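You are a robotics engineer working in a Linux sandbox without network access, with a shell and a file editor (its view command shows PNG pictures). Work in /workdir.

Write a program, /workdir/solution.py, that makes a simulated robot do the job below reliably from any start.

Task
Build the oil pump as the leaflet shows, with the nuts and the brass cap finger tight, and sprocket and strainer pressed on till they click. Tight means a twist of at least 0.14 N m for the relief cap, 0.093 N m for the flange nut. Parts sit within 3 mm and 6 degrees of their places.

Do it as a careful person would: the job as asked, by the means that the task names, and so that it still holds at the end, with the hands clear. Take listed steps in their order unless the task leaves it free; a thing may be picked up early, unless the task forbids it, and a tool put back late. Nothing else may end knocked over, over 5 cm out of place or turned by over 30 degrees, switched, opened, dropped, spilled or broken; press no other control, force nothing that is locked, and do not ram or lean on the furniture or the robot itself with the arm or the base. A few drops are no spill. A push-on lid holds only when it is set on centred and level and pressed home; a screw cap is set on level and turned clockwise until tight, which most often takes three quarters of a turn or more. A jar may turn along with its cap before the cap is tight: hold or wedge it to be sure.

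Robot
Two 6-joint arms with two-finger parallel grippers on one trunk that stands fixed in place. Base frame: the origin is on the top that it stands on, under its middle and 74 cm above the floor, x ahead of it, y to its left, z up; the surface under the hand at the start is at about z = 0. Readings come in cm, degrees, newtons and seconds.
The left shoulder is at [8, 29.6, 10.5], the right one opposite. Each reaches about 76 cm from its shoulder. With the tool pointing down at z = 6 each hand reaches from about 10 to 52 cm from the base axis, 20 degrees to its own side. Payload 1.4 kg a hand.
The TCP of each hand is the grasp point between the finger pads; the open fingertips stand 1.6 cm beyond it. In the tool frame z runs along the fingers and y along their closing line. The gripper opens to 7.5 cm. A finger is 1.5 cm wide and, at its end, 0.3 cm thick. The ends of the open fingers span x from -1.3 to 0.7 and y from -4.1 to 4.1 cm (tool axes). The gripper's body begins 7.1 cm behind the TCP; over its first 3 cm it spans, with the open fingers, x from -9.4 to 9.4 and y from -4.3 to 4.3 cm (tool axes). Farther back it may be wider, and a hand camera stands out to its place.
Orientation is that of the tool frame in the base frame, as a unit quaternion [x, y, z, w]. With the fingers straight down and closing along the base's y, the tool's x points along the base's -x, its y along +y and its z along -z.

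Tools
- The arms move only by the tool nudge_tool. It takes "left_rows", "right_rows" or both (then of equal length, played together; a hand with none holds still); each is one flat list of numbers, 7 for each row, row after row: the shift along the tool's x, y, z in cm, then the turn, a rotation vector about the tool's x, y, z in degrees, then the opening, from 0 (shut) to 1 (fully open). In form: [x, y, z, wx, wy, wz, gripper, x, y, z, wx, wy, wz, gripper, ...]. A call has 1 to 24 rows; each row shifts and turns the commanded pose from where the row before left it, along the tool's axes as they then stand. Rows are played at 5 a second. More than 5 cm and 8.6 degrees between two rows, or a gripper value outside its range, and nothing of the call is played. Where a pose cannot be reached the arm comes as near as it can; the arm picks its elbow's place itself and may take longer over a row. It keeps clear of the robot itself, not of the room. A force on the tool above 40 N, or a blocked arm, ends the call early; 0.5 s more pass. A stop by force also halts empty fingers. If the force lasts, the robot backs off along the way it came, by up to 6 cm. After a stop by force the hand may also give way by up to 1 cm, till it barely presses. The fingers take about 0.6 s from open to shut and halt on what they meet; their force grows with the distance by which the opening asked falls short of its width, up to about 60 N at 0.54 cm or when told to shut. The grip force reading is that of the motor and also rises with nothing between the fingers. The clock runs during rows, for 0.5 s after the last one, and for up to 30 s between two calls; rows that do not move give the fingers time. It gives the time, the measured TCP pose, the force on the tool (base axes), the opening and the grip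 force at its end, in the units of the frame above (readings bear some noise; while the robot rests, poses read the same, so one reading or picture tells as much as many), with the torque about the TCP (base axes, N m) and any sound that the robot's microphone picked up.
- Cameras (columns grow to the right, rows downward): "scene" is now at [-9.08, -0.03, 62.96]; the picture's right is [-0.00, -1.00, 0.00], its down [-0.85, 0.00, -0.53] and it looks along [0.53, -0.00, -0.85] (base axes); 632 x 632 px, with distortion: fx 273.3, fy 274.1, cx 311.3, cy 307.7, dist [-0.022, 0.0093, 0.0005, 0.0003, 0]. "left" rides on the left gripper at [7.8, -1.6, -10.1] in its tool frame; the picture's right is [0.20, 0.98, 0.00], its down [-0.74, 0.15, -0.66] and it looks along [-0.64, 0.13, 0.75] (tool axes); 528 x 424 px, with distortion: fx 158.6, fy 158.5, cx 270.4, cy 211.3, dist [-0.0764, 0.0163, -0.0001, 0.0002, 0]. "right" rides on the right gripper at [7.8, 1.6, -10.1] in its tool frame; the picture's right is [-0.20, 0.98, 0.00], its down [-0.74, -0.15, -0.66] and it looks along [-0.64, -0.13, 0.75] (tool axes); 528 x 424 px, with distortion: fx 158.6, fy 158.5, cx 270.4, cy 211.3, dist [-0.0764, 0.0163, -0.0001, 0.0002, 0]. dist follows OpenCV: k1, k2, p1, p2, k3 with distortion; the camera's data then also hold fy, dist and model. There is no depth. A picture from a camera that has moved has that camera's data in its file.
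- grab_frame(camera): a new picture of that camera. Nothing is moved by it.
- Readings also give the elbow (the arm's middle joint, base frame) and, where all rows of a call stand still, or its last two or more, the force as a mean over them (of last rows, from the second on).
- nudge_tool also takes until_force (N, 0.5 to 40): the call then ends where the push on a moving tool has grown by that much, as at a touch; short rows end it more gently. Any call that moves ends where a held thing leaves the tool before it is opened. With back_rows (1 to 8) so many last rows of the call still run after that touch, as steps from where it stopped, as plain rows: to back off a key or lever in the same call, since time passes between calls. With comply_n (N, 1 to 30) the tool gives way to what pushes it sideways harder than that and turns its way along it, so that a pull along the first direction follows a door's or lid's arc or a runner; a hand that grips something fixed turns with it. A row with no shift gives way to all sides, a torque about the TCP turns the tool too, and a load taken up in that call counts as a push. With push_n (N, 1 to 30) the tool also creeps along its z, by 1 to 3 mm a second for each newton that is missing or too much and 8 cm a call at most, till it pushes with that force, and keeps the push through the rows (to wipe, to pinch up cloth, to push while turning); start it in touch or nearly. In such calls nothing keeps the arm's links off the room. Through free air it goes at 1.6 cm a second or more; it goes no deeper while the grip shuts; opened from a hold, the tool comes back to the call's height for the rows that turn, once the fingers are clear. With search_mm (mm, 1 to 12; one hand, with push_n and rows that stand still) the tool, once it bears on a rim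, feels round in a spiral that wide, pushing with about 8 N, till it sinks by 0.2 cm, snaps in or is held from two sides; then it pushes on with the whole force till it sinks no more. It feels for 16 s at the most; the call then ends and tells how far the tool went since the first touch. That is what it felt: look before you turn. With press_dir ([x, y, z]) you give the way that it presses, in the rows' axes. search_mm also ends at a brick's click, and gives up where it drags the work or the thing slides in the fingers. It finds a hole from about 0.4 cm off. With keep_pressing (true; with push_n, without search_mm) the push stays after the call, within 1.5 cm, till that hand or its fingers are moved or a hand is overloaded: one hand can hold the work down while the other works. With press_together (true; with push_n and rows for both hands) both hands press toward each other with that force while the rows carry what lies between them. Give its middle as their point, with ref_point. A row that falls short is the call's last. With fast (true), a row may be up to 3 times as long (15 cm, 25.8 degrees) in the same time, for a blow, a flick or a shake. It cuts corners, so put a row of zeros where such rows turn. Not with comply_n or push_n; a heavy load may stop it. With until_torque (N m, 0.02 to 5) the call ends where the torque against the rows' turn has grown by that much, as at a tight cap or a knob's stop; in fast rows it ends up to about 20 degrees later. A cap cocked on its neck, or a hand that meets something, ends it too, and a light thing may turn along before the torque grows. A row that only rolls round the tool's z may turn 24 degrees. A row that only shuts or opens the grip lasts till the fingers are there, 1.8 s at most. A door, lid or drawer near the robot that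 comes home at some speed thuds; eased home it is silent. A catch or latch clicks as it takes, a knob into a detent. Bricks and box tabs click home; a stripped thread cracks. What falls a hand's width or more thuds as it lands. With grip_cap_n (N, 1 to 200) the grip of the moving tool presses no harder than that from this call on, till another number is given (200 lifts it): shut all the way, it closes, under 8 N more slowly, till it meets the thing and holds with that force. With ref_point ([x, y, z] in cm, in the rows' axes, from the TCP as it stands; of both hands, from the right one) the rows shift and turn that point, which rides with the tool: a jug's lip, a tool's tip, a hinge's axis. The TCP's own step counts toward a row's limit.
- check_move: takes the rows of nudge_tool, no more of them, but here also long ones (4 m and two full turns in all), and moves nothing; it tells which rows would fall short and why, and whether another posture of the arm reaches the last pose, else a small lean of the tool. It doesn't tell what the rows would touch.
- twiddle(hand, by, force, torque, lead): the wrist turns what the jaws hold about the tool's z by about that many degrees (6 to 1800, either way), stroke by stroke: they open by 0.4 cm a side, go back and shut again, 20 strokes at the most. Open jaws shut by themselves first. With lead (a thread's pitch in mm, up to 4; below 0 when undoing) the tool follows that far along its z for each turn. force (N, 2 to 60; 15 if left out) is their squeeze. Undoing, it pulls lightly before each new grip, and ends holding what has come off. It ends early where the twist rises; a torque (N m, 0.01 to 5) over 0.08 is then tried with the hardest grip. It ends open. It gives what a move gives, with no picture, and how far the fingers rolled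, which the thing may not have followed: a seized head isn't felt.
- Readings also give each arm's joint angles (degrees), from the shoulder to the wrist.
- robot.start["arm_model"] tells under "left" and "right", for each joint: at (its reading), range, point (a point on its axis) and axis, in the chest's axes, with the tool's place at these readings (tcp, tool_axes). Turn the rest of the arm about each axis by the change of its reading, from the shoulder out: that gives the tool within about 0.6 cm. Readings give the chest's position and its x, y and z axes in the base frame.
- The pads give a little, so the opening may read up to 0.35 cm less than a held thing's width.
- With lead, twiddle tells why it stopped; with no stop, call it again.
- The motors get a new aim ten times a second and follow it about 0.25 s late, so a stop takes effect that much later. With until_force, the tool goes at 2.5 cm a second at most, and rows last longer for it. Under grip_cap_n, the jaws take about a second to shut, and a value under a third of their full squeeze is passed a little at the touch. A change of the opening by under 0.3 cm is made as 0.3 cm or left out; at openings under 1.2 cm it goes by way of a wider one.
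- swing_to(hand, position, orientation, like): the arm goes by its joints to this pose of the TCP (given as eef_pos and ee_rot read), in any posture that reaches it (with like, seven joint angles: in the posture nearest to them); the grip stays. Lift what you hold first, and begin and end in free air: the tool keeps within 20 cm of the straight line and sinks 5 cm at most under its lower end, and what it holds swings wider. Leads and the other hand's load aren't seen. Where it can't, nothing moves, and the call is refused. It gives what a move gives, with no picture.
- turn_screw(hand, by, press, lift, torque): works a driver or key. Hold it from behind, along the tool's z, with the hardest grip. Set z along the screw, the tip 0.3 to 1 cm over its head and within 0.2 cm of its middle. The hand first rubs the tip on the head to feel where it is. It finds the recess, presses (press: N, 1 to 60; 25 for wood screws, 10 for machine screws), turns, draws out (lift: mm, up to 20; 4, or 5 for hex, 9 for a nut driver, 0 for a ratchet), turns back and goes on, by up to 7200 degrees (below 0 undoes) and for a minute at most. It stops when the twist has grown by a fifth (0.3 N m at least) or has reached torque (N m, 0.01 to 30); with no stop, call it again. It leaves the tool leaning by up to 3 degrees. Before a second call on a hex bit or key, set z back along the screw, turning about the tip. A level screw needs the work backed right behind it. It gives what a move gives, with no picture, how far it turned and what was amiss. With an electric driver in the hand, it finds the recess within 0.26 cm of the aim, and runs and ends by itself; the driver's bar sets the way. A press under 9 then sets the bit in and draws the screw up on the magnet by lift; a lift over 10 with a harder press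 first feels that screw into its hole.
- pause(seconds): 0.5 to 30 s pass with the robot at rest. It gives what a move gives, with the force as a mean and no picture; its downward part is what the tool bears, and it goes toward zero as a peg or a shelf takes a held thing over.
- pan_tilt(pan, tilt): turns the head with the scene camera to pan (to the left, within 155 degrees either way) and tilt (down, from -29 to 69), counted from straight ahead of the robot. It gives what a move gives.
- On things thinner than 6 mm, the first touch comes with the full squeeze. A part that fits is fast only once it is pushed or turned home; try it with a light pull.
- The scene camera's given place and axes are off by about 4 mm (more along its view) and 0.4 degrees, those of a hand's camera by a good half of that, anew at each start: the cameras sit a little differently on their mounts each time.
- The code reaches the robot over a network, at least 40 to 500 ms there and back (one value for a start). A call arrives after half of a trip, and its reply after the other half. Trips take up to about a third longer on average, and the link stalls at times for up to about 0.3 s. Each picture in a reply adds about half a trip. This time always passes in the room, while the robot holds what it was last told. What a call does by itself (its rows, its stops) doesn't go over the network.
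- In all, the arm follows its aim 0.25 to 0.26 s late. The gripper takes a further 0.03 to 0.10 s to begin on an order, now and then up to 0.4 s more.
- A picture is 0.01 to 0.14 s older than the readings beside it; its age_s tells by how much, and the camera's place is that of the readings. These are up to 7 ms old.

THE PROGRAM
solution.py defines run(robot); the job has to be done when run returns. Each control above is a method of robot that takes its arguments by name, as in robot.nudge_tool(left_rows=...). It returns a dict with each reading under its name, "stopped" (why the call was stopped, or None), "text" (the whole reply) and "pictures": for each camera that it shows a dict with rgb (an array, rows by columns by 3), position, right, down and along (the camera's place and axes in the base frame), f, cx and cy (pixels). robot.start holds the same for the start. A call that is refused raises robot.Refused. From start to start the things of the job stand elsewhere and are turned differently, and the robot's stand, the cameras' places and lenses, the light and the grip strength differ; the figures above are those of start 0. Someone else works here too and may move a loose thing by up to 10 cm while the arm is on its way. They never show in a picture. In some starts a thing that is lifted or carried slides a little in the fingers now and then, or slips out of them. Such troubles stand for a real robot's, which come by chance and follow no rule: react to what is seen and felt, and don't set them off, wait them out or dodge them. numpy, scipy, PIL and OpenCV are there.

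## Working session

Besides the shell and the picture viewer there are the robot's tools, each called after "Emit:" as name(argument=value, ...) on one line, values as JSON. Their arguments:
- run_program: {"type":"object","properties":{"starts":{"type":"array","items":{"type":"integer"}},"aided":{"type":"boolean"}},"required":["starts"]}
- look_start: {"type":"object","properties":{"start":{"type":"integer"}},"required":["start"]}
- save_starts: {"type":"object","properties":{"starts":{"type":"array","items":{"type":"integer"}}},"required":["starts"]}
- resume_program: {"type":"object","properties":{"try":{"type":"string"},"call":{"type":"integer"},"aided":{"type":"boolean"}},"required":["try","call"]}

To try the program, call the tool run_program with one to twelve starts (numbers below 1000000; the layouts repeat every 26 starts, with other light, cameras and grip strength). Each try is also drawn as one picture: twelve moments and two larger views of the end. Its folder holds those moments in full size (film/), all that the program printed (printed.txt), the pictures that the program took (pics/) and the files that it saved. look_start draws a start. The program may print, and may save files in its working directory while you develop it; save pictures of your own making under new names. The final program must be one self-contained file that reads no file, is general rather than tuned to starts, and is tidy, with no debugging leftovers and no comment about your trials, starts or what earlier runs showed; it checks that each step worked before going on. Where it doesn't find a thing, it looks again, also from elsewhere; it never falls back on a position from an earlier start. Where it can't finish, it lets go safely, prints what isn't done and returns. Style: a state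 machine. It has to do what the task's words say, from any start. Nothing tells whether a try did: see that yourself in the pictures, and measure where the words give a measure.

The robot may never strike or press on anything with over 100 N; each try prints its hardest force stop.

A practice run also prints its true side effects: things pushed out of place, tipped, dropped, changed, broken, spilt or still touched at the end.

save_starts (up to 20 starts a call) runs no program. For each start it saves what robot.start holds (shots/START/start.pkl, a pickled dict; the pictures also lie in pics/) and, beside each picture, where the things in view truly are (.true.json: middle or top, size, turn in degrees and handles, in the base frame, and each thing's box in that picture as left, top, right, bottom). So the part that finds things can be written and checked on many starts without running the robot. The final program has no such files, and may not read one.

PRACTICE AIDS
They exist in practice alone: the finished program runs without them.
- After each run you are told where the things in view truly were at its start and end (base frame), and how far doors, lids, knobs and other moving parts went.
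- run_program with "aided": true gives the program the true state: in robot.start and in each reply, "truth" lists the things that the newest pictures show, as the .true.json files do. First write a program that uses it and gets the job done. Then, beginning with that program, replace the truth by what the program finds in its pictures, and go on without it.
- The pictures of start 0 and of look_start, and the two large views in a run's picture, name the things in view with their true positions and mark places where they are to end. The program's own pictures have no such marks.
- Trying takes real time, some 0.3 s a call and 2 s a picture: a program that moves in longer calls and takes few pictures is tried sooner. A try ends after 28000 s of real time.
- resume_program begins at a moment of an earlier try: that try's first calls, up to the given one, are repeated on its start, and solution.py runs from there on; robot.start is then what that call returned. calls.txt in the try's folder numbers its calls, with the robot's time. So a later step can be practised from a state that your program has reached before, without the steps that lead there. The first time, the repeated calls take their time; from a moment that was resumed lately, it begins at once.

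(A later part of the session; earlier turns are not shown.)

```bash
cd /workdir && cat src/p7_bench.py; cat dev/guard.py
```

```text
# ---------------------------------------------------------------------------
# The bench: what stands on it, and ways for the arms between those things
# ---------------------------------------------------------------------------

ROOM_ON_THE_WAY, LEAST_ROOM = 1.5, 0.6
CRUISING_HEIGHT = 6.0


class Bench:
    def __init__(self, arms):
        self.arms = arms
        self.body = None
        self.feet = [Thing(ARM_FOOT, shift(arm_root(arm.side) * (1, 1, 0)), leeway=0.5) for arm in arms]
        self.fixed = [Thing(POLE_FOOT, np.eye(4))]
        self.bounds = [Thing(POLE, np.eye(4))]
        self.loose = []
        self.setbacks = 0

    def shapes(self, *but):
        return [thing.shape for thing in self.fixed + self.loose if thing not in but]

    def in_workplace(self, points):
        return np.all(np.abs(apply(inverse(self.body.pose), points)[..., :2]) < WORKPLACE, -1)

    def room_at(self, points, *but):
        """How far some points are from the nearest thing."""
        return np.min([thing.solid.distance(apply(inverse(thing.pose), points))
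                       for thing in self.fixed + self.loose + self.feet if thing not in but], 0)

    def clearance(self, arm, joints, opening, load=None, ignore=()):
        """How near the arm comes to anything at each of some sets of motor angles, up to a few cm."""
        centres, radii = arm.balls_at(np.atleast_2d(np.nan_to_num(joints)), opening, load)
        radii = np.broadcast_to(radii, centres.shape[:-1])
        gaps = np.minimum(centres[..., 2] - radii, 3.0)
        upper_arm = unit(centres[:, 1:2] - centres[:, :1])
        from_shoulder = centres - centres[:, :1] + 8 * upper_arm
        from_itself = np.minimum(np.linalg.norm(np.cross(from_shoulder, upper_arm), axis=-1) - 4.8,
                                 np.linalg.norm(from_shoulder, axis=-1) - 7.3) - radii
        gaps[:, LINK_BALLS:] = np.minimum(gaps, from_itself)[:, LINK_BALLS:]
        for thing in self.fixed + self.loose + self.feet + self.bounds:
            near = np.linalg.norm(centres - thing.middle, axis=-1) - radii < thing.solid.radius + 3.0
            near[:, :UPPER_ARM_BALLS] &= thing not in self.feet
            if thing not in ignore and near.any():
                distance = thing.solid.distance(apply(inverse(thing.pose), centres[near]))
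                gaps[near] = np.minimum(gaps[near], distance - radii[near] - thing.leeway)
        for other in self.arms:
            if other is not arm:
                places, sizes = other.balls_at(PARKED, FULL_OPENING)
                distance, nearest = cKDTree(places).query(centres, distance_upper_bound=14)
                gaps = np.minimum(gaps, distance - np.r_[sizes, 0][nearest] - radii - 1.5)
        return np.where(np.isnan(joints).any(-1), -np.inf, gaps.min(1))

    def route(self, arm, goal):
        """Waypoints, as motor angles, for a way to the goal that passes over the parts and clear of everything."""
        ends, opening = np.array([arm.aim, goal]), arm.width if arm.load else max(arm.width, arm.opening)
        room_at_ends = self.clearance(arm, ends, opening, arm.load)
        tools = link_frames(arm.side, ends)[6]
        centres, radii = arm.balls_at(ends, opening, arm.load)
        climbs = np.maximum(CRUISING_HEIGHT - (centres[..., 2] - radii).min(1), 0)

        def is_clear(a, b, room, widening=0.1):
            path = np.linspace(a, b, int(np.abs(b - a) @ (1, 1, 1, 0.5, 0.4, 0.3) / 2.5) + 3)
            away = np.abs(path[:, None] - ends).max(-1)
            needed = np.minimum((room_at_ends - 0.15 + widening * away).min(1), room)
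            return np.all(self.clearance(arm, path, opening, arm.load) >= needed)

        @lru_cache
        def above(end, rise, room):
            """The nearest posture above an end that has room all round and a clear way to it, or else the end."""
            frame = shift(tools[end, :3, 3]) @ turn_z(arm.side * ends[end, 0])
            out, aside, lean = combinations((0, -2, -5, -9, -14, 3, 7), (0, -3, 3, -7, 7), (0, 10, -10, 20, 35))
            poses = frame @ shift(out, aside, climbs[end] + rise) @ turn_y(-lean) @ inverse(frame) @ tools[end]
            postures = joints_for(arm.side, poses[np.argsort(np.hypot(out, aside) + np.abs(lean) / 8)])
            postures = postures[ease(postures) > min(0, ease(ends[end]) - 1)]
            postures = postures[self.clearance(arm, postures, opening, arm.load) > room][:40]
            return next((joints for widening in (0.1, 0.025, 0) for joints in postures
                         if is_clear(ends[end], joints, room, widening)), ends[end])

        for room, share, rise in itertools.product((ROOM_ON_THE_WAY, LEAST_ROOM), (0, 0.3, 0.6, 1.0), (0, 3, 7, 12)):
            first, last = above(0, rise, room), above(1, rise, room)
            inner = [joints + share * np.r_[0, (DRAWN_IN - joints)[1:5], 0] for joints in (first, last)]
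            for way in ([first, np.mean(inner, 0), last], [first, *inner, last]) if share else ([first, last],):
                if all(is_clear(a, b, room) for a, b in zip(way, way[1:])):
                    return [b for a, b in zip([ends[0], *way], way) if min(length(b - a), length(b - goal)) > 0.1] + [goal]
        raise NoWay(f"the {arm.name} arm has no free way")

    def has_way(self, arm, goal):
        try:
            return bool(self.route(arm, arm.joints_at(goal)))
        except NoWay:
            return False

    def park(self, *but):
        for arm in self.arms:
            if arm not in but and not arm.is_parked:
                arm.follow(self.route(arm, PARKED))

    def travel(self, arm, goal):
        """Takes the arm to a pose, with the other one parked."""
        self.park(arm)
        joints = arm.joints_at(goal)
        if not ease(joints) > -1:
            raise Setback(f"the {arm.name} arm does not reach its goal")
        arm.follow(self.route(arm, joints), 2.5 if arm.load else ROW_SHIFT)
        if not arm.knows_aim:
            arm.renew_aim()
import sys,re; sys.path.insert(0,'/workdir')
from lib import *
D=[d for s in (5,12) for d in pickle.load(open(f'runs/025_start{s}/self.pkl','rb'))]
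Q=np.array([d[0] for d in D]);TX=[d[2] for d in D]
lab=np.array([0 if 'every row' in t else 2 if 'no clear' in t else 1 for t in TX]);other=np.array(['other arm' in t for t in TX])
short=np.array([float((re.findall(r'short by ([\d.]+)',t) or [0])[0]) for t in TX])
TCP=link_frames(1,Q)[6][:,:3,3]
```

```bash
cd /workdir && cat src/p35_kinds.py src/p8_plan.py
```

```text
# ---------------------------------------------------------------------------
# The parts: where each may be gripped, and where it belongs
# ---------------------------------------------------------------------------

ALL_ROUND = tuple(range(0, 360, 15))
FLATS, CORNERS = ALL_ROUND[::4], ALL_ROUND[2::4]
FIRST_TURN = 75


@dataclass
class Hold:
    """A place to grip a part: its height and width there, how well it serves, and from which sides."""
    height: float
    width: float
    merit: float = 0.0
    sides: tuple = ALL_ROUND
    offset: float = 0.0


GREY, BRASS, RED = range(3)


@dataclass(eq=False)
class Kind:
    """A kind of part, with the tilts at which it can lie.

    It looks the same after each turn by period, or after any turn if that is 0. A grip that leans
    away from its axis by more than lean is not sure to stand a push.
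    """
    name: str
    solid: Solid
    period: float
    tilts: tuple
    holds: tuple
    colour: int = GREY
    squeeze: float = 60.0
    lean: float = 30.0

    @cached_property
    def resting_poses(self):
        """For each tilt, poses of all headings with the part's middle over the origin."""
        groups = []
        for tilt in self.tilts:
            headings = np.arange(0, 360 if tilt % 180 else self.period or 1, 12)
            poses = turn_z(headings) @ turn_y(tilt) @ turn_z(self.period / 2) @ shift(-self.solid.middle)
            groups.append(shift(0, 0, -apply(poses[0], self.solid.corners)[:, 2].min()) @ poses)
        return groups


LONG = Kind("long shaft gear", LONG_GEAR, 36, (0, 90, 109), (Hold(5.3, 1.4), Hold(6.6, 1.0, -0.5), Hold(2.4, 3.7, -3)), lean=40)
SHORT = Kind("short shaft gear", SHORT_GEAR, 36, (0, 49, 90, 133), (Hold(4.35, 1.4), Hold(2.9, 3.7, -3)))
LID = Kind("pump cover", COVER, 360, (0, 180), tuple(Hold(1.65, 2.35, -abs(x), (0, 180), x) for x in (0, 1.2, -1.2)))
FLANGE_NUT = Kind("flange nut", NUT, 60, (0, 100, 180), (Hold(0.98, 1.29, 0, FLATS), Hold(0.98, 1.49, -4, CORNERS)), BRASS, 40)
RELIEF_PISTON = Kind("relief piston", PISTON, 0, (0, 90), (Hold(3.7, 0.6), Hold(1.5, 1.36, -2)))
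RELIEF_SPRING = Kind("relief spring", SPRING, 0, (0, 90), (Hold(2.1, 1.2), Hold(1.3, 1.2, -1)), RED, 20)
RELIEF_CAP = Kind("relief cap", CAP, 60, (0, 90, 180), (Hold(1.9, 2.63, 0, FLATS), Hold(1.9, 3.04, -4, CORNERS)), BRASS)
DRIVE = Kind("drive sprocket", SPROCKET, 20, (0, 180), (Hold(1.1, 2.16),), lean=40)
FILTER = Kind("oil strainer", STRAINER, 0, (76, 88, 180), (Hold(6.95, 4.8), Hold(3.4, 1.6, -2)), lean=55)
KINDS = (LONG, SHORT, LID, FLANGE_NUT, RELIEF_PISTON, RELIEF_SPRING, RELIEF_CAP, DRIVE, FILTER)


@dataclass(eq=False)
class Step:
    """A step of the leaflet.

    With its foot above clear the part touches nothing, below mouth it is guided, and at rest it
    needs a click or turning to get home. force is the most that it is pushed with (N). A thread
    has a pitch (cm) and is turned till its twist has grown by torque (N m).
    """
    kind: Kind
    place: tuple
    clear: float
    mouth: float
    rest: float
    home: float
    force: float = 8.0
    clicks: bool = False
    pitch: float = 0.0
    torque: float = 0.0

    @property
    def stations(self):
        """The poses beside its seat, in the seat's frame, that the part has to be brought to."""
        return shift(0, 0, self.clear + 0.8 - self.home), turn_z(-FIRST_TURN * bool(self.pitch))


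STEPS = (Step(LONG, SHAFTS[0], 4.8, 3.4, 1.2, 1.2, 14),
         Step(SHORT, SHAFTS[1], 4.8, 3.4, 1.2, 1.2, 14),
         Step(LID, (0, 0), 8.6, 7.0, 4.8, 4.8, 14),
         *(Step(FLANGE_NUT, stud, 6.95, 6.95, 6.35, 5.6, pitch=0.125, torque=0.2) for stud in STUDS),
         Step(RELIEF_PISTON, VALVE, 5.57, 5.57, 2.6, 2.6, 26),
         Step(RELIEF_SPRING, VALVE, 6.8, 6.8, 4.6, 4.6, 5),
         Step(RELIEF_CAP, VALVE, 7.3, 5.7, 5.5, 4.83, pitch=0.15, torque=0.3),
         Step(DRIVE, SHAFTS[0], 8.6, 8.6, 7.2, 7.1, 34, clicks=True),
         Step(FILTER, PORT, 4.8, 4.8, 3.45, 3.3, 34, clicks=True))


@dataclass(eq=False)
class Thing:
    """Something on the bench, which the arms keep leeway from; while it is carried, its pose is in the tool frame."""
    solid: Solid
    pose: np.ndarray
    kind: Kind = None
    support: float = 1.0
    certain: bool = True
    leeway: float = 0.0

    @property
    def middle(self):
        return apply(self.pose, self.solid.middle)

    @property
    def shape(self):
        return self.solid, self.pose

    def balls(self):
        points = self.solid.points[np.linspace(0, len(self.solid.points) - 1, 40).astype(int)]
        return np.c_[apply(self.pose, points), np.zeros(len(points))]
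# ---------------------------------------------------------------------------
# Choosing a hand and a grip that serve both where a part lies and where it goes
# ---------------------------------------------------------------------------

STAND_OFF, TURNING_STAND_OFF = 3.5, 3.0
LEAST_EASE, FOLDED = 4.0, 148.0
LOOK_AHEAD, LOOKING_HEIGHT = 14, 9.5
HANDOVER = np.array([30.0, 0.0, 0.0])
FINGERTIP = np.array([0.15, 0.0, 1.5])
SLIDING_WAY = 7.0
LIFT = shift(0, 0, 2.0)


def pad_point(depth):
    return np.array([0.1 - 0.25 * depth, 0.0, 1.05 - depth])


def backed_off(tool, distance=STAND_OFF):
    return tool @ shift(0, 0, -distance)


@lru_cache(maxsize=None)
def grips(kind):
    """The tool's poses in a part's frame that grip it, with the width and the merit of each, and whether it is sure."""
    found = []
    for hold, lean, depth in itertools.product(kind.holds, np.arange(-180, 180, 7.5), (0, 0.35, 0.8, 1.3)):
        tool = turn_y(-lean) @ POINTING_DOWN @ shift(-pad_point(depth))
        tools = shift(hold.offset, 0, hold.height) @ turn_z(np.array(hold.sides)) @ tool
        balls = np.vstack([finger_balls(hold.width + 0.2), hand_balls(0, hold.width)])
        way_in = backed_off(tools[0], np.linspace(-0.1, STAND_OFF, 8))
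        if np.all(kind.solid.distance(apply(way_in, balls[:, :3])) > balls[:, 3]):
            merit = hold.merit + 1.5 * min(depth, 0.8) - abs(lean - 8) / 12
            found += [(tool, hold.width, merit, hold.merit > -1.5 and 0 <= lean <= kind.lean) for tool in tools]
    return tuple(np.array(column) for column in zip(*found))


def comfort(arm, *tools, straight=False):
    """How well the arm takes up each of some tool poses, if need be with a straight wrist, and further ones by them."""
    joints = arm.joints_at(tools[0])
    spare = np.where(straight & (np.abs(joints[..., 4] - 90) > 25), 0, ease(joints))
    for more in tools[1:]:
        able = spare > LEAST_EASE
        spare[able] = np.minimum(spare[able], ease(arm.joints_at(more[able])) + LEAST_EASE / 2)
    merit = np.minimum(spare, 15) / 8 - np.abs(joints[..., 4] - 90) / 25 - (joints[..., 5] / 80) ** 2
    merit -= np.maximum(joints[..., 2] + joints[..., 3] / 2 - FOLDED, 0) / 8
    return np.where(spare > LEAST_EASE, merit, -np.inf)


@dataclass
class Grasp:
    arm: Arm
    tool: np.ndarray
    width: float
    opening: float
    target: np.ndarray
    merit: float


@dataclass
class Errand:
    """The poses to any of which a part is to go, the stations by it that it has to pass, and whether in a sure grip."""
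    targets: np.ndarray
    stations: tuple = ()
    sure: bool = False


def free_opening(bench, arm, tool, width, thing):
    """The widest useful opening with which the hand can go in to a thing or out from it, or None."""
    way = arm.joints_at(np.r_[backed_off(tool, np.linspace(0, STAND_OFF, 4)), [LIFT @ tool]])
    for spare in (1.8, 1.1, 0.6):
        if all(bench.clearance(arm, way, width + extra, ignore=[thing]).min() > 0.05 for extra in (spare, 0)):
            return min(width + spare, FULL_OPENING)
    return None


def choose_grasp(bench, thing, errand, arms, start=None):
    """The best grasp that does an errand with a thing, or would do it from a start; or None.

    After setbacks it is less particular about which is the best, so that it does not try the same again.
    """
    tools, widths, merits, sure = grips(thing.kind)
    tools, widths, merits = (column[sure >= errand.sure] for column in (tools, widths, merits))
    random, whim = np.random.default_rng(bench.setbacks), np.clip((bench.setbacks - 1) / 4, 0, 1)
    options = []
    for arm in arms:
        picks = (thing.pose if start is None else start) @ tools
        taking = random.normal(merits + random.normal(0, 3 * whim), whim) + comfort(arm, picks, backed_off(picks), LIFT @ picks)
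        for width in np.unique(widths):
            some = np.flatnonzero(np.isfinite(taking) & (widths == width) & (picks[:, 2, 2] < -0.3))
            some = some[bench.clearance(arm, arm.joints_at(picks[some]), width + 0.6, ignore=[thing]) > 0.05]
            places = errand.targets @ tools[some, None]
            further = [errand.targets @ station @ tools[some, None] for station in errand.stations]
            placing = comfort(arm, places, LIFT @ places, backed_off(places), *further, straight=errand.sure)
            total = taking[some, None] + 1.5 * placing
            order = np.argsort(-total, axis=None)[:np.isfinite(total).sum()]
            options += itertools.islice(
                (Grasp(arm, tools[some[g]], width, opening, errand.targets[t], total[g, t])
                 for g, t in clear_ones(bench, arm, places, order, width + 0.6, thing)
                 for opening in [free_opening(bench, arm, picks[some[g]], width, thing)]
                 if opening and all(free_opening(bench, arm, ends[g, t], width, thing) for ends in (places, *further[1:]))), 1)
    return max(options, key=lambda grasp: grasp.merit, default=None)


def clear_ones(bench, arm, tools, order, opening, thing):
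    """Yields, in the given order, the indices of those tool poses at which the arm touches nothing."""
    for first in range(0, min(len(order), 6000), 150):
        index = np.unravel_index(order[first:first + 150], tools.shape[:-2])
        clear = bench.clearance(arm, arm.joints_at(tools[index]), opening, ignore=[thing]) > 0.05
        yield from np.transpose(index)[clear]


def resting_places(bench, thing, start):
    """Yields, for one free spot on the bench after another, poses in which a thing from a start can be laid there."""
    tilt = float(tilt_of(start))
    spin = turn_y(-tilt) @ turn_z(-bearing(start[:3, 2])) @ shift(-apply(start, thing.solid.middle)) @ start
    spots = np.column_stack(combinations(np.arange(14, 55, 3.0), np.arange(-40, 57, 3.0), [0.5]))
    spots = spots[bench.in_workplace(spots) & (bench.room_at(spots, thing) > 4)]
    outline = apply(inverse(thing.pose), thing.balls()[:, :3])
    given = []
    for spot, rest in itertools.product(sorted(spots, key=lambda spot: length(spot - HANDOVER)), thing.kind.tilts):
        if rest > tilt + 10 or len(given) > 20 or any(rest == other and length(spot - near) < 8 for near, other in given):
            continue
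        poses = turn_z(np.array(ALL_ROUND)) @ turn_y(rest) @ spin
        poses = shift(*spot[:2], -apply(poses[0], thing.solid.corners)[:, 2].min()) @ poses
        poses = poses[bench.room_at(apply(poses, outline), thing).min(1) > 2]
        if len(poses) >= 4:
            given.append((spot, rest))
            yield poses


def choose_place(bench, grasp, start):
    """Where the part in the hand, which was taken from a start, can be laid on the bench."""
    arm, thing = grasp.arm, grasp.arm.load
    for poses in resting_places(bench, thing, start):
        tools = poses @ grasp.tool
        merits = comfort(arm, tools, LIFT @ tools, backed_off(tools))
        for k in np.argsort(-merits)[:np.isfinite(merits).sum()]:
            if free_opening(bench, arm, tools[k], grasp.width, thing):
                return poses[k]
    return start


def choose_relay(bench, thing, errand, arms):
    """A grasp that lays a thing elsewhere on the bench, so that a hand can do the errand from there; or None.

    Where the errand will take any grip, another lie is worth a try even if it is not that good.
    """
    if not (choose_grasp(bench, thing, Errand(thing.pose[None]), arms)
            and choose_grasp(bench, thing, errand, bench.arms, errand.targets[0])):
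        return None
    fallback = None
    for poses in resting_places(bench, thing, thing.pose):
        for _ in range(8 if tilt_of(poses[0]) > 10 or thing.kind is LID else 2):
            grasp = choose_grasp(bench, thing, Errand(poses), arms) if len(poses) else None
            if grasp is None:
                break
            if choose_grasp(bench, thing, errand, bench.arms, grasp.target):
                return grasp
            if fallback is None and length(difference(thing.pose, grasp.target) * (1, 1, 1, 0.2, 0.2, 0.2)) > 12:
                fallback = grasp
            poses = poses[np.linalg.norm(turn_of(poses @ inverse(grasp.target)), axis=1) > 20]
    return None if errand.sure else fallback


def touch_points(thing):
    """Where fingertips get a purchase on top of a thing: in the mouths of its widest bores, or else over its holds."""
    bores = [layer for layer, _ in thing.solid.layers if layer.hole and not 20 < tilt_of(thing.pose) < 160]
    spots = [(*bore_.outline.mean(0), 0) for bore_ in bores if np.ptp(bore_.outline[:, 1]) > 1]
    for spot in apply(thing.pose, spots or [(hold.offset, 0, hold.height) for hold in thing.kind.holds]):
        near = [z for x, y, z in apply(thing.pose, thing.solid.points) if math.dist((x, y), spot[:2]) < 1.2]
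        yield np.array([*spot[:2], max(near, default=spot[2])])


def choose_slide(bench, thing, arms):
    """A touch of the shut fingers' tips on top of a thing that slides it to where a hand can grip it; or None."""
    leans, rolls = combinations(np.arange(0, 71, 5), (0, 90, -90))
    ways = np.c_[circle(SLIDING_WAY, corners=16), np.zeros(16)]
    for way in sorted(ways, key=lambda way: length(thing.middle + way - HANDOVER)):
        slides = shift(np.linspace(0, way, 8))
        target = slides[-1] @ thing.pose
        room = bench.room_at(apply(slides, thing.balls()[:, :3]), thing).min(1)
        if room.min() < min(room[0], 1) - 0.1 or not choose_grasp(bench, thing, Errand(target[None]), bench.arms, target):
            continue
        options = []
        for arm, point in itertools.product(arms, touch_points(thing)):
            tools = (shift(point) @ turn_z(bearing(point - arm_root(arm.side)))
                     @ turn_y(-leans) @ POINTING_DOWN @ turn_z(rolls) @ shift(-FINGERTIP))
            merits = comfort(arm, tools, LIFT @ tools, slides[-1] @ tools) - leans / 10
            options += [Grasp(arm, inverse(thing.pose) @ tool, 0.0, 0.0, target, merit) for tool, merit in zip(tools, merits)
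                        if np.isfinite(merit) and bench.clearance(arm, arm.joints_at(slides @ tool), 0, ignore=[thing]).min() > 0.2]
        if options:
            return max(options, key=lambda grasp: grasp.merit)
    return None


def choose_turning(bench, thing, seat):
    """A grasp for turning a part about its seat, and the headings between which the hand can turn it."""
    tools, widths, merits, _ = grips(thing.kind)
    headings = np.arange(0, 720, 5)
    options = []
    for arm, k in itertools.product(bench.arms, np.flatnonzero((tools[:, 1, 1] > 0.99) & (tools[:, 2, 2] < -0.7))):
        places = seat @ turn_z(headings) @ tools[k]
        opening = widths[k] * 1.16 + 0.8
        free = np.isfinite(comfort(arm, places, shift(0, 0, TURNING_STAND_OFF) @ places))
        free[free] = bench.clearance(arm, arm.joints_at(places[free]), opening, ignore=[thing]) > 0.2
        for run, in ndimage.find_objects(ndimage.label(free)[0]):
            least, most = headings[run][[0, -1]]
            merit = merits[k] + min(most - least, 195) / 30 - (180 - tilt_of(tools[k])) / 10 - arm.is_parked / 2
            if most - least >= 70:
                options.append((Grasp(arm, tools[k], widths[k], opening, seat, merit), least, most))
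    if not options:
        raise Setback(f"no hand has room to turn the {thing.kind.name}")
    return max(options, key=lambda option: option[0].merit)


def viewpoints(bench, point, arms, used=()):
    """Yields arms and tool poses, the best first, whose camera sees a point from other sides than the used eyes."""
    distances, turns, pitches = combinations((20, 23, 30, 40), np.arange(-75, 76, 15), np.arange(-15, 56, 5))
    probes = np.r_[np.c_[circle(2.0, *point[:2], corners=4), np.full(4, point[2])], [point + 3 * UP]]
    screens = [thing for thing in bench.fixed + bench.loose + bench.feet if 4 < length(thing.middle - point) < 35]
    options = []
    for arm in arms:
        headings = bearing(point - arm_root(arm.side)) + turns
        cameras = shift(point) @ turn_z(headings) @ turn_y(-pitches - LOOK_AHEAD) @ shift(0, 0, distances)
        tools = cameras @ turn_y(LOOK_AHEAD) @ POINTING_DOWN @ shift(-arm.mount[:3, 3])
        merits = comfort(arm, tools) - np.abs(turns) / 30 - np.abs(pitches - 18) / 10 - distances / 3 - arm.is_parked
        for eye in used:
            merits -= np.maximum(45 - np.abs(wrap(headings - bearing(point - eye))), 0) / 8
        some = np.flatnonzero(np.isfinite(merits) & (tools[:, 2, 3] > LOOKING_HEIGHT))
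        some = some[bench.clearance(arm, arm.joints_at(tools[some]), FULL_OPENING) > ROOM_ON_THE_WAY]
        for k in some[np.argsort(-merits[some])[:60]]:
            sight = probes + np.linspace(0.02, 0.7, 24)[:, None, None] * (cameras[k, :3, 3] - probes)
            hidden = sum(thing.solid.contains(apply(inverse(thing.pose), sight)).any(0) for thing in screens)
            options.append((merits[k] - 6 * np.mean(hidden > 0), arm, tools[k]))
    for _, arm, tool in sorted(options, key=lambda option: -option[0]):
        yield arm, tool
```

```bash
cd /workdir && cat src/p90_lookout.py src/p91_hands.py
```

```text
# ---------------------------------------------------------------------------
# Looking: from the head for leads, then from a hand to tell what lies there
# ---------------------------------------------------------------------------

HEAD_TILT = 54
MOST_VIEWS = 4
RACKS = ((LARGE_RACK, shift(-26.06, 4.06, 0)), (SMALL_RACK, shift(26.0, 4.3, 0)))


class Lookout:
    def __init__(self, robot, bench):
        self.robot, self.bench = robot, bench
        self.leads, self.visited = [], []

    def overview(self, pan):
        self.robot.pan_tilt(pan=pan, tilt=HEAD_TILT)
        view = View(self.robot.grab_frame(camera="scene")["pictures"]["scene"])
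        for arm in self.bench.arms:
            view.leave_out(*arm.balls_at(arm.joints, FULL_OPENING))
        return view

    def find_fixtures(self):
        """Finds the pump body, the racks that flank it and the leaflet, with the arms swung aside if need be."""
        bench = self.bench
        for swing, pan in itertools.product((0, -35, 30), (20, -20, 55)):
            for arm in bench.arms:
                arm.follow([PARKED + (swing, 0, 0, 0, 0, 0)])
            body = find_body(self.overview(pan))
            view = self.overview(pan if body is None else bearing(body[:3, 3]))
            body = find_body(view)
            leaflet = None if body is None else find_leaflet(view, body)
            if leaflet is not None:
                bench.body = Thing(BODY, body)
                bench.fixed += [bench.body, Thing(LEAFLET, leaflet, leeway=0.7)]
                bench.fixed += [Thing(rack, body @ pose, leeway=0.2) for rack, pose in RACKS]
                bench.bounds.append(Thing(BACK_WALL, body))
                return
        raise Setback("the pump body and the leaflet are not to be seen")

    def look(self, arm, bearings_within=28.0):
        """A view from a hand, which takes its bearings from the pump body if that is near."""
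        view, body = arm.look(), self.bench.body
        if length(view.eye - body.middle) < bearings_within:
            carried = [(arm.load.solid, arm.load_pose)] if arm.load else []
            arm.take_bearings(view, body.pose, self.bench.shapes(body) + carried)
        return view

    def face(self, point, arms, used=()):
        """Brings a hand's camera before a point; gives its arm, or None if no arm gets there."""
        for arm, tool in itertools.islice(viewpoints(self.bench, point, arms, used), 0, 12, 4):
            arm.opening = FULL_OPENING
            try:
                self.bench.travel(arm, tool)
                return arm
            except NoWay:
                continue
        return None

    def walk_round_body(self, arm):
        """Lets an arm take its bearings from three sides."""
        eyes = []
        while len(eyes) < 3 and self.face(self.bench.body.middle, [arm], eyes):
            eyes.append(self.look(arm, np.inf).eye)

    def fixtures(self):
        return [thing.shape for thing in self.bench.fixed + self.bench.feet]

    def note_leads(self, view, reach):
        """Notes the places of blobs that no known thing explains; gives the mask of what is hidden."""
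        unseen = blind_spots(view, self.fixtures(), 0.6) | hidden_by(view, [thing.shape for thing in self.bench.loose], 1.2)
        self.leads += [place for _, place in blobs(view, unseen)
                       if self.bench.in_workplace(place) and length(place - view.eye) < reach]
        return unseen

    def inspect(self, place, arms, kinds):
        """Finds out anew what lies at a place. Gives the arm that looked, and the parts."""
        self.visited.append(place)
        arm = self.face(place, arms)
        if arm is None:
            return None, []
        view, parts = self.look(arm), []
        self.refit_racks(view, place)
        if blob_at(view, blind_spots(view, self.fixtures(), 0.3), place) is not None:
            parts = self.make_out(arm, [view], place, [kind for kind in KINDS if kind in kinds])
        self.bench.loose = parts + [thing for thing in self.bench.loose if length((thing.middle - place)[:2]) > 2
                                    and all(length(thing.middle - part.middle) > 2.2 for part in parts)]
        self.note_leads(view, 35)
        return arm, parts

    def make_out(self, arm, views, place, kinds):
        """Looks from a second side, and from more while in doubt, to tell the parts at a place."""
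        findings = []
        for turn_ in range(MOST_VIEWS):
            if turn_ != 1 and self.face(place, [arm], [view.eye for view in views]):
                views.append(self.look(arm))
            first = turn_ % len(views)
            parts = find_parts(views[first:] + views[:first], place, kinds, self.fixtures())
            findings += [parts] * bool(parts)
            if (parts and parts[0].certain) or (turn_ and not findings):
                return parts
        return findings[-1]

    def refit_racks(self, view, place):
        for thing in self.bench.fixed:
            if thing.solid in (LARGE_RACK, SMALL_RACK) and length(thing.middle - place) < thing.solid.radius + 8:
                found = best_fit(thing.solid, [thing.pose], view, (0.5, 0.5, 0.02, 0.02, 0.02, 0.7),
                                 others=self.bench.shapes(thing), tries=1000)
                if found.support > 0.5 and found.count > 60:
                    thing.pose = found.pose

    def missing(self, kinds, certain=False):
        """Those of the kinds, some of which may be listed more than once, that are not known to lie about."""
        return Counter(kinds) - Counter(thing.kind for thing in self.bench.loose if thing.certain >= certain)

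    def in_doubt(self, kinds):
        """Whether a part of these kinds may lie elsewhere than it is thought to."""
        return self.missing(kinds, certain=True) or self.bench.setbacks > 3

    def follow_leads(self, kinds):
        while self.in_doubt(kinds):
            self.leads = [lead for lead in self.leads
                          if all(length((lead - place)[:2]) > 2.5 for place in self.visited)
                          and all(length((lead - thing.middle)[:2]) > max(2.0, thing.solid.radius * 0.7)
                                  for thing in self.bench.loose)]
            if not self.leads:
                return
            last = self.visited[-1] if self.visited else self.bench.body.middle
            self.inspect(min(self.leads, key=lambda lead: length(lead - last)), self.bench.arms, kinds)

    def search(self, kinds):
        """Follows up all leads, and then looks over the whole workplace, till parts of these kinds are known."""
        bench = self.bench
        bench.park()
        self.leads, self.visited = [], []
        view = self.overview(bearing(bench.body.middle))
        unseen = self.note_leads(view, np.inf)
        self.follow_leads(kinds)
        grid = np.column_stack(combinations(np.arange(-48, 49, 16), (-26, -12, 2, 16), [PART_LEVEL]))
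        grid = apply(bench.body.pose, grid)
        hidden = view.sample(view.project(grid), cv2.blur(unseen.astype(np.float32), (41, 41)))
        sweep = list(grid[np.argsort(-hidden)])
        too_many = Counter(thing.kind for thing in bench.loose) - Counter(kinds)
        for thing in sorted(bench.loose, key=lambda thing: -thing.support):
            sweep.insert(0 if thing.kind in too_many else 10, thing.middle)
        while sweep and self.missing(kinds):
            self.inspect(sweep.pop(0), bench.arms, kinds)
            self.follow_leads(kinds)
# ---------------------------------------------------------------------------
# Handling: taking, setting down, setting in, pressing and screwing
# ---------------------------------------------------------------------------

HOVER, EMPTY_GRIP = 0.3, 0.25
GUIDED_DEPTH, HEIGHT_TOLERANCE = 0.25, 0.22
FEELING_FORCE, SLIDING_FORCE = 12.0, 4.0
RUNNING_SQUEEZE, RUNNING_TORQUE, FULL_SQUEEZE = 25, 0.15, 60
# Shifts (cm) and turns with which a part that does not go in is tried again.
PECKS = ((0, 0, 0), (0, 0, 1), (0.15, 0, -1), (-0.08, 0.13, 2), (-0.08, -0.13, 0.5),
         (0.15, 0.26, 0), (-0.3, 0, 0), (0.15, -0.26, 0))


class Fitter:
    def __init__(self, bench, lookout):
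        self.bench, self.lookout = bench, lookout

    def find_again(self, arm, thing, view):
        """Finds a part anew in a near view; gives the frame and the doubt with which it was looked for."""
        pivot = resting_pivot(*thing.shape)
        doubt = resting_doubt(thing.kind, thing.pose, 0.3, 3) + np.diag(np.diag(arm.doubt_about(pivot)) * (0, 0, 1, 1, 1, 0))
        found = best_fit(thing.solid, [thing.pose], view, doubt, pivot, self.bench.shapes(thing))
        if found.support < 0.6 * thing.support:
            raise Setback(f"the {thing.kind.name} is no longer where it was seen")
        thing.pose = found.pose
        return pivot, doubt

    def slide(self, thing, touch):
        """Slides a part over the bench under the tips of the shut fingers."""
        arm, way = touch.arm, (touch.target - thing.pose)[:3, 3]
        arm.opening = touch.opening
        self.bench.travel(arm, LIFT @ thing.pose @ touch.tool)
        self.find_again(arm, thing, arm.look())
        arm.move(shift(0, 0, HOVER) @ thing.pose @ touch.tool, pace=1)
        arm.settle(shift(0, 0, HOVER) @ thing.pose @ touch.tool, 0.15, 3)
        for _ in range(3):
            arm.bear_down(FINGERTIP, SLIDING_FORCE + min(self.bench.setbacks, 5))
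        arm.move(shift(way) @ arm.goal, pace=0.5)
        thing.pose = touch.target
        arm.relax()
        arm.move(LIFT @ arm.goal, pace=1)

    def take(self, thing, grasp):
        """Goes in to a part with two looks on the way, grips it and lifts it."""
        arm = grasp.arm
        arm.opening = grasp.opening
        self.bench.travel(arm, backed_off(thing.pose @ grasp.tool))
        far = arm.look()
        pivot, doubt = self.find_again(arm, thing, far)
        arm.move(backed_off(thing.pose @ grasp.tool, 1.2), pace=1.5)
        thing.pose = fit(*thing.shape, [far, arm.look()], doubt + covariance((0, 0, 0.12, 0, 0, 0)),
                         pivot, self.bench.shapes(thing), (3, 2, 1.5, 1.5)).pose
        self.grip(thing, grasp, unit(far.eye - thing.middle))
        self.bench.loose.remove(thing)
        arm.move(LIFT @ arm.goal, pace=1)

    def grip(self, thing, grasp, line_of_sight):
        """Shuts the hand on a part; where it meets a wider place lower down, the part is nearer than it seemed."""
        arm = grasp.arm
        for nearer in (0, 0.25, 0.25):
            if nearer:
                arm.set_opening(grasp.opening)
                thing.pose = shift(nearer * line_of_sight) @ thing.pose
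            arm.move(thing.pose @ grasp.tool, pace=1)
            arm.settle(thing.pose @ grasp.tool, 0.07, 3)
            arm.set_opening(0, grip_cap_n=thing.kind.squeeze)
            if arm.width - grasp.width < 0.15:
                break
        if not -0.32 < arm.width - grasp.width < 0.15:
            raise Setback(f"the grip on the {thing.kind.name} reads {arm.width} cm instead of {grasp.width} cm")
        pads = pad_point(0.25)
        slip = apply(inverse(arm.pose) @ thing.pose @ grasp.tool, pads) - pads
        thing.pose = shift(slip * (1, 0, 1)) @ inverse(grasp.tool)
        arm.load = thing

    def regrip(self, thing):
        """Takes hold again of a part that stands in its seat. Gives the grasp."""
        errands = (Errand(thing.pose[None], sure=sure) for sure in (True, False))
        grasp = next(filter(None, (choose_grasp(self.bench, thing, errand, self.bench.arms) for errand in errands)), None)
        if grasp is None:
            raise Setback(f"no hand has room to grip the {thing.kind.name} again")
        arm = grasp.arm
        arm.opening = grasp.opening
        self.bench.travel(arm, backed_off(thing.pose @ grasp.tool))
        self.lookout.look(arm)
        arm.settle(backed_off(thing.pose @ grasp.tool), 0.15, 2)
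        self.grip(thing, grasp, UP)
        self.bench.fixed.remove(thing)
        return grasp

    def look_at_load(self, arm, view):
        """Finds how the part sits in the fingers, where it may have slid or swung round."""
        if arm.width < EMPTY_GRIP:
            raise Setback(f"the {arm.load.kind.name} has slipped out")
        tool = view.pose @ inverse(arm.mount)
        solid, pose, pads = arm.load.solid, tool @ arm.load.pose, tool @ shift(pad_point(0.25))
        spin, others = 1.0 if arm.load.kind.period else 0.3, self.bench.shapes()
        found = fit(solid, pose, [view], (0.1, 0.03, 0.07, 0.3, 1, spin), pads, others, (3, 2, 1.5, 1.5))
        for swings in ((0,), (-14, 14, -28, 28)):
            poses = pads @ turn_y(np.array(swings)) @ inverse(pads) @ pose
            slid = best_fit(solid, poses, view, (0.25, 0.03, 0.25, 0.5, 5, 2 * spin), pads, others, 1500)
            found = slid if slid.support > max(found.support + 0.08, 0.45) else found
        arm.load.pose = inverse(tool) @ found.pose

    def bring(self, arm, pose):
        """Brings the part in the hand to a pose nearby."""
        tool = pose @ inverse(arm.load.pose)
        arm.move(tool, pace=1.5)
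        arm.settle(tool, point=arm.load.pose[:3, 3])

    def lower(self, arm, pose, lag=0.9):
        """Lets the part in the hand down, straight through a pose, till the hand trails its goal by lag."""
        for _ in range(14):
            trailing = (arm.pose - arm.goal)[:3, 3]
            if trailing[2] > lag or length(trailing) > 1.2:
                return
            miss = pose[:3, 3] - arm.load_pose[:3, 3]
            in_the_air = trailing[2] < lag / 2 and length(trailing) < 0.8 and miss[2] < 0.1
            arm.move(shift(*miss[:2] * in_the_air / 2, -lag / 2) @ arm.goal)
        raise Setback(f"the {arm.load.kind.name} met nothing on its way down")

    def push(self, arm, step, limit):
        """Bears down on the part, harder whenever it does not give, up to a limit or till it clicks."""
        force = 5.0
        for _ in range(25):
            before = arm.pose[2, 3]
            arm.bear_down(arm.load.pose[:3, 3], force)
            force += 3 * (before - arm.pose[2, 3] < 0.2)
            if force > limit or (step.clicks and arm.heard_click):
                break
        arm.bear_down(arm.load.pose[:3, 3], 2)

    def seen_height(self, arm):
        """How high the part's foot is, going by a picture of it and the pump body, since the arm bends under load."""
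        view, body = arm.look(), self.bench.body
        found = fit(BODY, body.pose, [view], (0.15, 0.15, 0.15, 0.6, 0.6, 0.6), shift(arm.pose[:3, 3]),
                    self.bench.shapes(body) + [(arm.load.solid, arm.load_pose)], (5, 4, 3, 2, 1.5, 1.5))
        if found.support > 0.45 and found.count > 40:
            view.pose = body.pose @ inverse(found.pose) @ view.pose
        self.look_at_load(arm, view)
        return (view.pose @ inverse(arm.mount) @ arm.load.pose)[2, 3]

    def let_go(self, arm, thing, width):
        """Opens the hand as far as there is room and draws it back."""
        opening = free_opening(self.bench, arm, arm.pose, width, thing) or width + 0.6
        arm.load = None
        arm.set_opening(min(opening, width + 1.2))
        self.draw_back(arm)

    def draw_back(self, arm, rise=STAND_OFF):
        """Takes the hand away along its fingers, or else upward, as far as the arm allows."""
        for share in (1, 0.6, 0.3):
            for pose in (backed_off(arm.goal, rise * share), shift(0, 0, rise * share) @ arm.goal)[bool(arm.load):]:
                if ease(arm.joints_at(pose)) > 0:
                    return arm.move(pose, pace=1)

    def set_down(self, grasp):
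        """Lays the part in the hand on the bench: as planned or, if it has slid too far for that, as it hangs."""
        arm, thing, pose = grasp.arm, grasp.arm.load, grasp.target
        joints = arm.joints_at(pose @ inverse(thing.pose))
        if not (ease(joints) > 2 and self.bench.clearance(arm, joints, grasp.width)[0] > -0.1):
            pose = pose @ grasp.tool @ thing.pose
            pose = shift(0, 0, -apply(pose, thing.solid.corners)[:, 2].min()) @ pose
        self.bench.travel(arm, shift(0, 0, 1.0) @ pose @ inverse(thing.pose))
        self.look_at_load(arm, arm.look())
        self.bring(arm, shift(0, 0, HOVER) @ pose)
        self.lower(arm, pose, 0.5)
        arm.relax()
        thing.pose = pose
        self.bench.loose.append(thing)
        self.let_go(arm, thing, arm.width)

    def set_in(self, arm, step, seat):
        """Sets the part in the hand onto its seat."""
        def above(height):
            return shift(0, 0, height - step.home) @ seat

        self.bench.travel(arm, above(step.clear + 0.8) @ inverse(arm.load.pose))
        self.look_at_load(arm, self.lookout.look(arm))
        arm.heard_click = False
        if step.clear > step.mouth:
            self.bring(arm, above(step.clear + HOVER))
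        for tries, (x, y, spin) in enumerate(PECKS):
            mouth = shift(x, y, 0) @ above(step.mouth) @ turn_z(spin * (8 if step.kind is SHORT else 0.5))
            self.bring(arm, shift(0, 0, HOVER) @ mouth)
            self.look_at_load(arm, self.lookout.look(arm))
            arm.settle(shift(0, 0, HOVER) @ mouth @ inverse(arm.load.pose), point=arm.load.pose[:3, 3])
            self.lower(arm, mouth)
            height = self.seen_height(arm)
            for guided in (False, True):
                if height > step.rest + HEIGHT_TOLERANCE / 2 and (height < step.mouth - GUIDED_DEPTH) == guided:
                    self.push(arm, step, step.force if guided else min(step.force, FEELING_FORCE + 2 * tries))
                    height = self.seen_height(arm)
            if height < step.rest + HEIGHT_TOLERANCE and (not step.pitch or self.start_thread(arm)):
                return
        raise Setback(f"the {step.kind.name} does not go in")

    def start_thread(self, arm):
        """Gives the part in the hand its first turn under a light push; tells whether it then stands a light pull."""
        arm.bear_down(arm.load.pose[:3, 3], 6)
        arm.move(*(turn_about(arm.load_pose[:3, 3], -angle * UP) @ arm.goal for angle in np.linspace(0, FIRST_TURN, 12)))
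        arm.relax()
        low = arm.pose
        arm.move(shift(0, 0, 1.4) @ low, pace=0.5)
        held = arm.pose[2, 3] - low[2, 3] < 0.7
        if held:
            arm.move(low, pace=0.5)
        return held

    def see_seated(self, arm, thing, *other_poses):
        """The fit of a part on its seat, seen from where the hand is, or None if it does not show."""
        doubt = (0.05, 0.05, 0.25, 0.5, 0.5, min(thing.kind.period / 5, 3 if thing.kind is LID else 15) + 0.01)
        view = self.lookout.look(arm)
        found = best_fit(thing.solid, [thing.pose, *other_poses], view, doubt, others=self.bench.shapes(thing), tries=1500)
        return found if found.support > 0.42 and found.count > 25 else None

    def look_over(self, arm, thing, seat):
        """The lowest fit of a part on its seat, seen from other sides too unless it shows at home; or None."""
        fits, eyes = [], []
        while arm:
            fits += filter(None, [self.see_seated(arm, thing, shift(0, 0, seat[2, 3] - thing.pose[2, 3]) @ thing.pose)])
            eyes.append(apply(arm.pose, arm.mount[:3, 3]))
            enough = len(eyes) > 3 or any(found.pose[2, 3] < seat[2, 3] + HEIGHT_TOLERANCE for found in fits)
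            arm = None if enough else self.lookout.face(thing.middle, self.bench.arms, eyes)
        return min(fits, key=lambda found: found.pose[2, 3], default=None)

    def screw(self, step, thing, seat):
        """Runs a part down its thread, stroke by stroke, and tightens it. Gives the grasp that did it."""
        grasp, least, most = choose_turning(self.bench, thing, seat)
        arm, sweep = grasp.arm, min((most - least - 10) // 60 * 60, 180)
        first, last = (least + most + sweep) / 2, (least + most - sweep) / 2

        def tool(heading, rise):
            return shift(0, 0, rise) @ seat @ turn_z(heading) @ grasp.tool

        def swing(start, end, rise, pace, **options):
            arm.move(*tool(np.linspace(start, end, int(abs(end - start) / pace) + 2)[1:], rise), **options)

        def look():
            seen = straying(thing.pose, (self.see_seated(arm, thing) or thing).pose)
            thing.pose = thing.pose @ shift(0, 0, seen[2]) @ turn_z(seen[5] * (abs(seen[5]) > 10))

        def on_flats():
            return first + 5 - (first + 5 - bearing((inverse(seat) @ thing.pose)[:3, 0])) % 60

        arm.opening, slowly, misses = grasp.opening, False, 0
        self.bench.travel(arm, tool(on_flats(), TURNING_STAND_OFF))
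        look()
        arm.move(tool(on_flats(), TURNING_STAND_OFF))
        for stroke in range(int(12 * 360 / sweep)):
            start, rise = on_flats(), max(thing.pose[2, 3] - step.home, 0.0)
            arm.move(tool(start, rise), pace=1)
            arm.settle(tool(start, rise), 0.12, 2)
            arm.set_opening(0, grip_cap_n=FULL_SQUEEZE if slowly else RUNNING_SQUEEZE)
            if not 0.85 * grasp.width < arm.width < 1.35 * grasp.width:
                misses += 1
                if misses > 2:
                    raise Setback(f"the {step.kind.name} is not on its thread")
                arm.set_opening(grasp.opening)
                look()
                continue
            try:
                if slowly:
                    swing(start, last, rise - 0.1, 4, until_torque=step.torque)
                else:
                    swing(start, last, rise - 0.3, 22, fast=True, until_torque=RUNNING_TORQUE)
                slowly |= rise < step.pitch / 4
            except Tightened:
                if slowly:
                    thing.pose = shift(0, 0, rise) @ seat @ turn_z(straying(tool(0, 0), arm.pose)[5])
                    self.let_go(arm, thing, grasp.opening - 0.6)
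                    return grasp
                slowly = True
            end = last + wrap(difference(tool(last, 0), arm.pose)[5] - 90) + 90
            thing.pose = shift(0, 0, rise - step.pitch * (start - end) / 360) @ seat @ turn_z(end)
            arm.opening = grasp.opening
            arm.move(tool(end, rise), tool(end, rise))
            swing(end, on_flats(), rise, 22, fast=True)
            if slowly or stroke % 2:
                look()
        raise Setback(f"the {step.kind.name} does not get tight")
```

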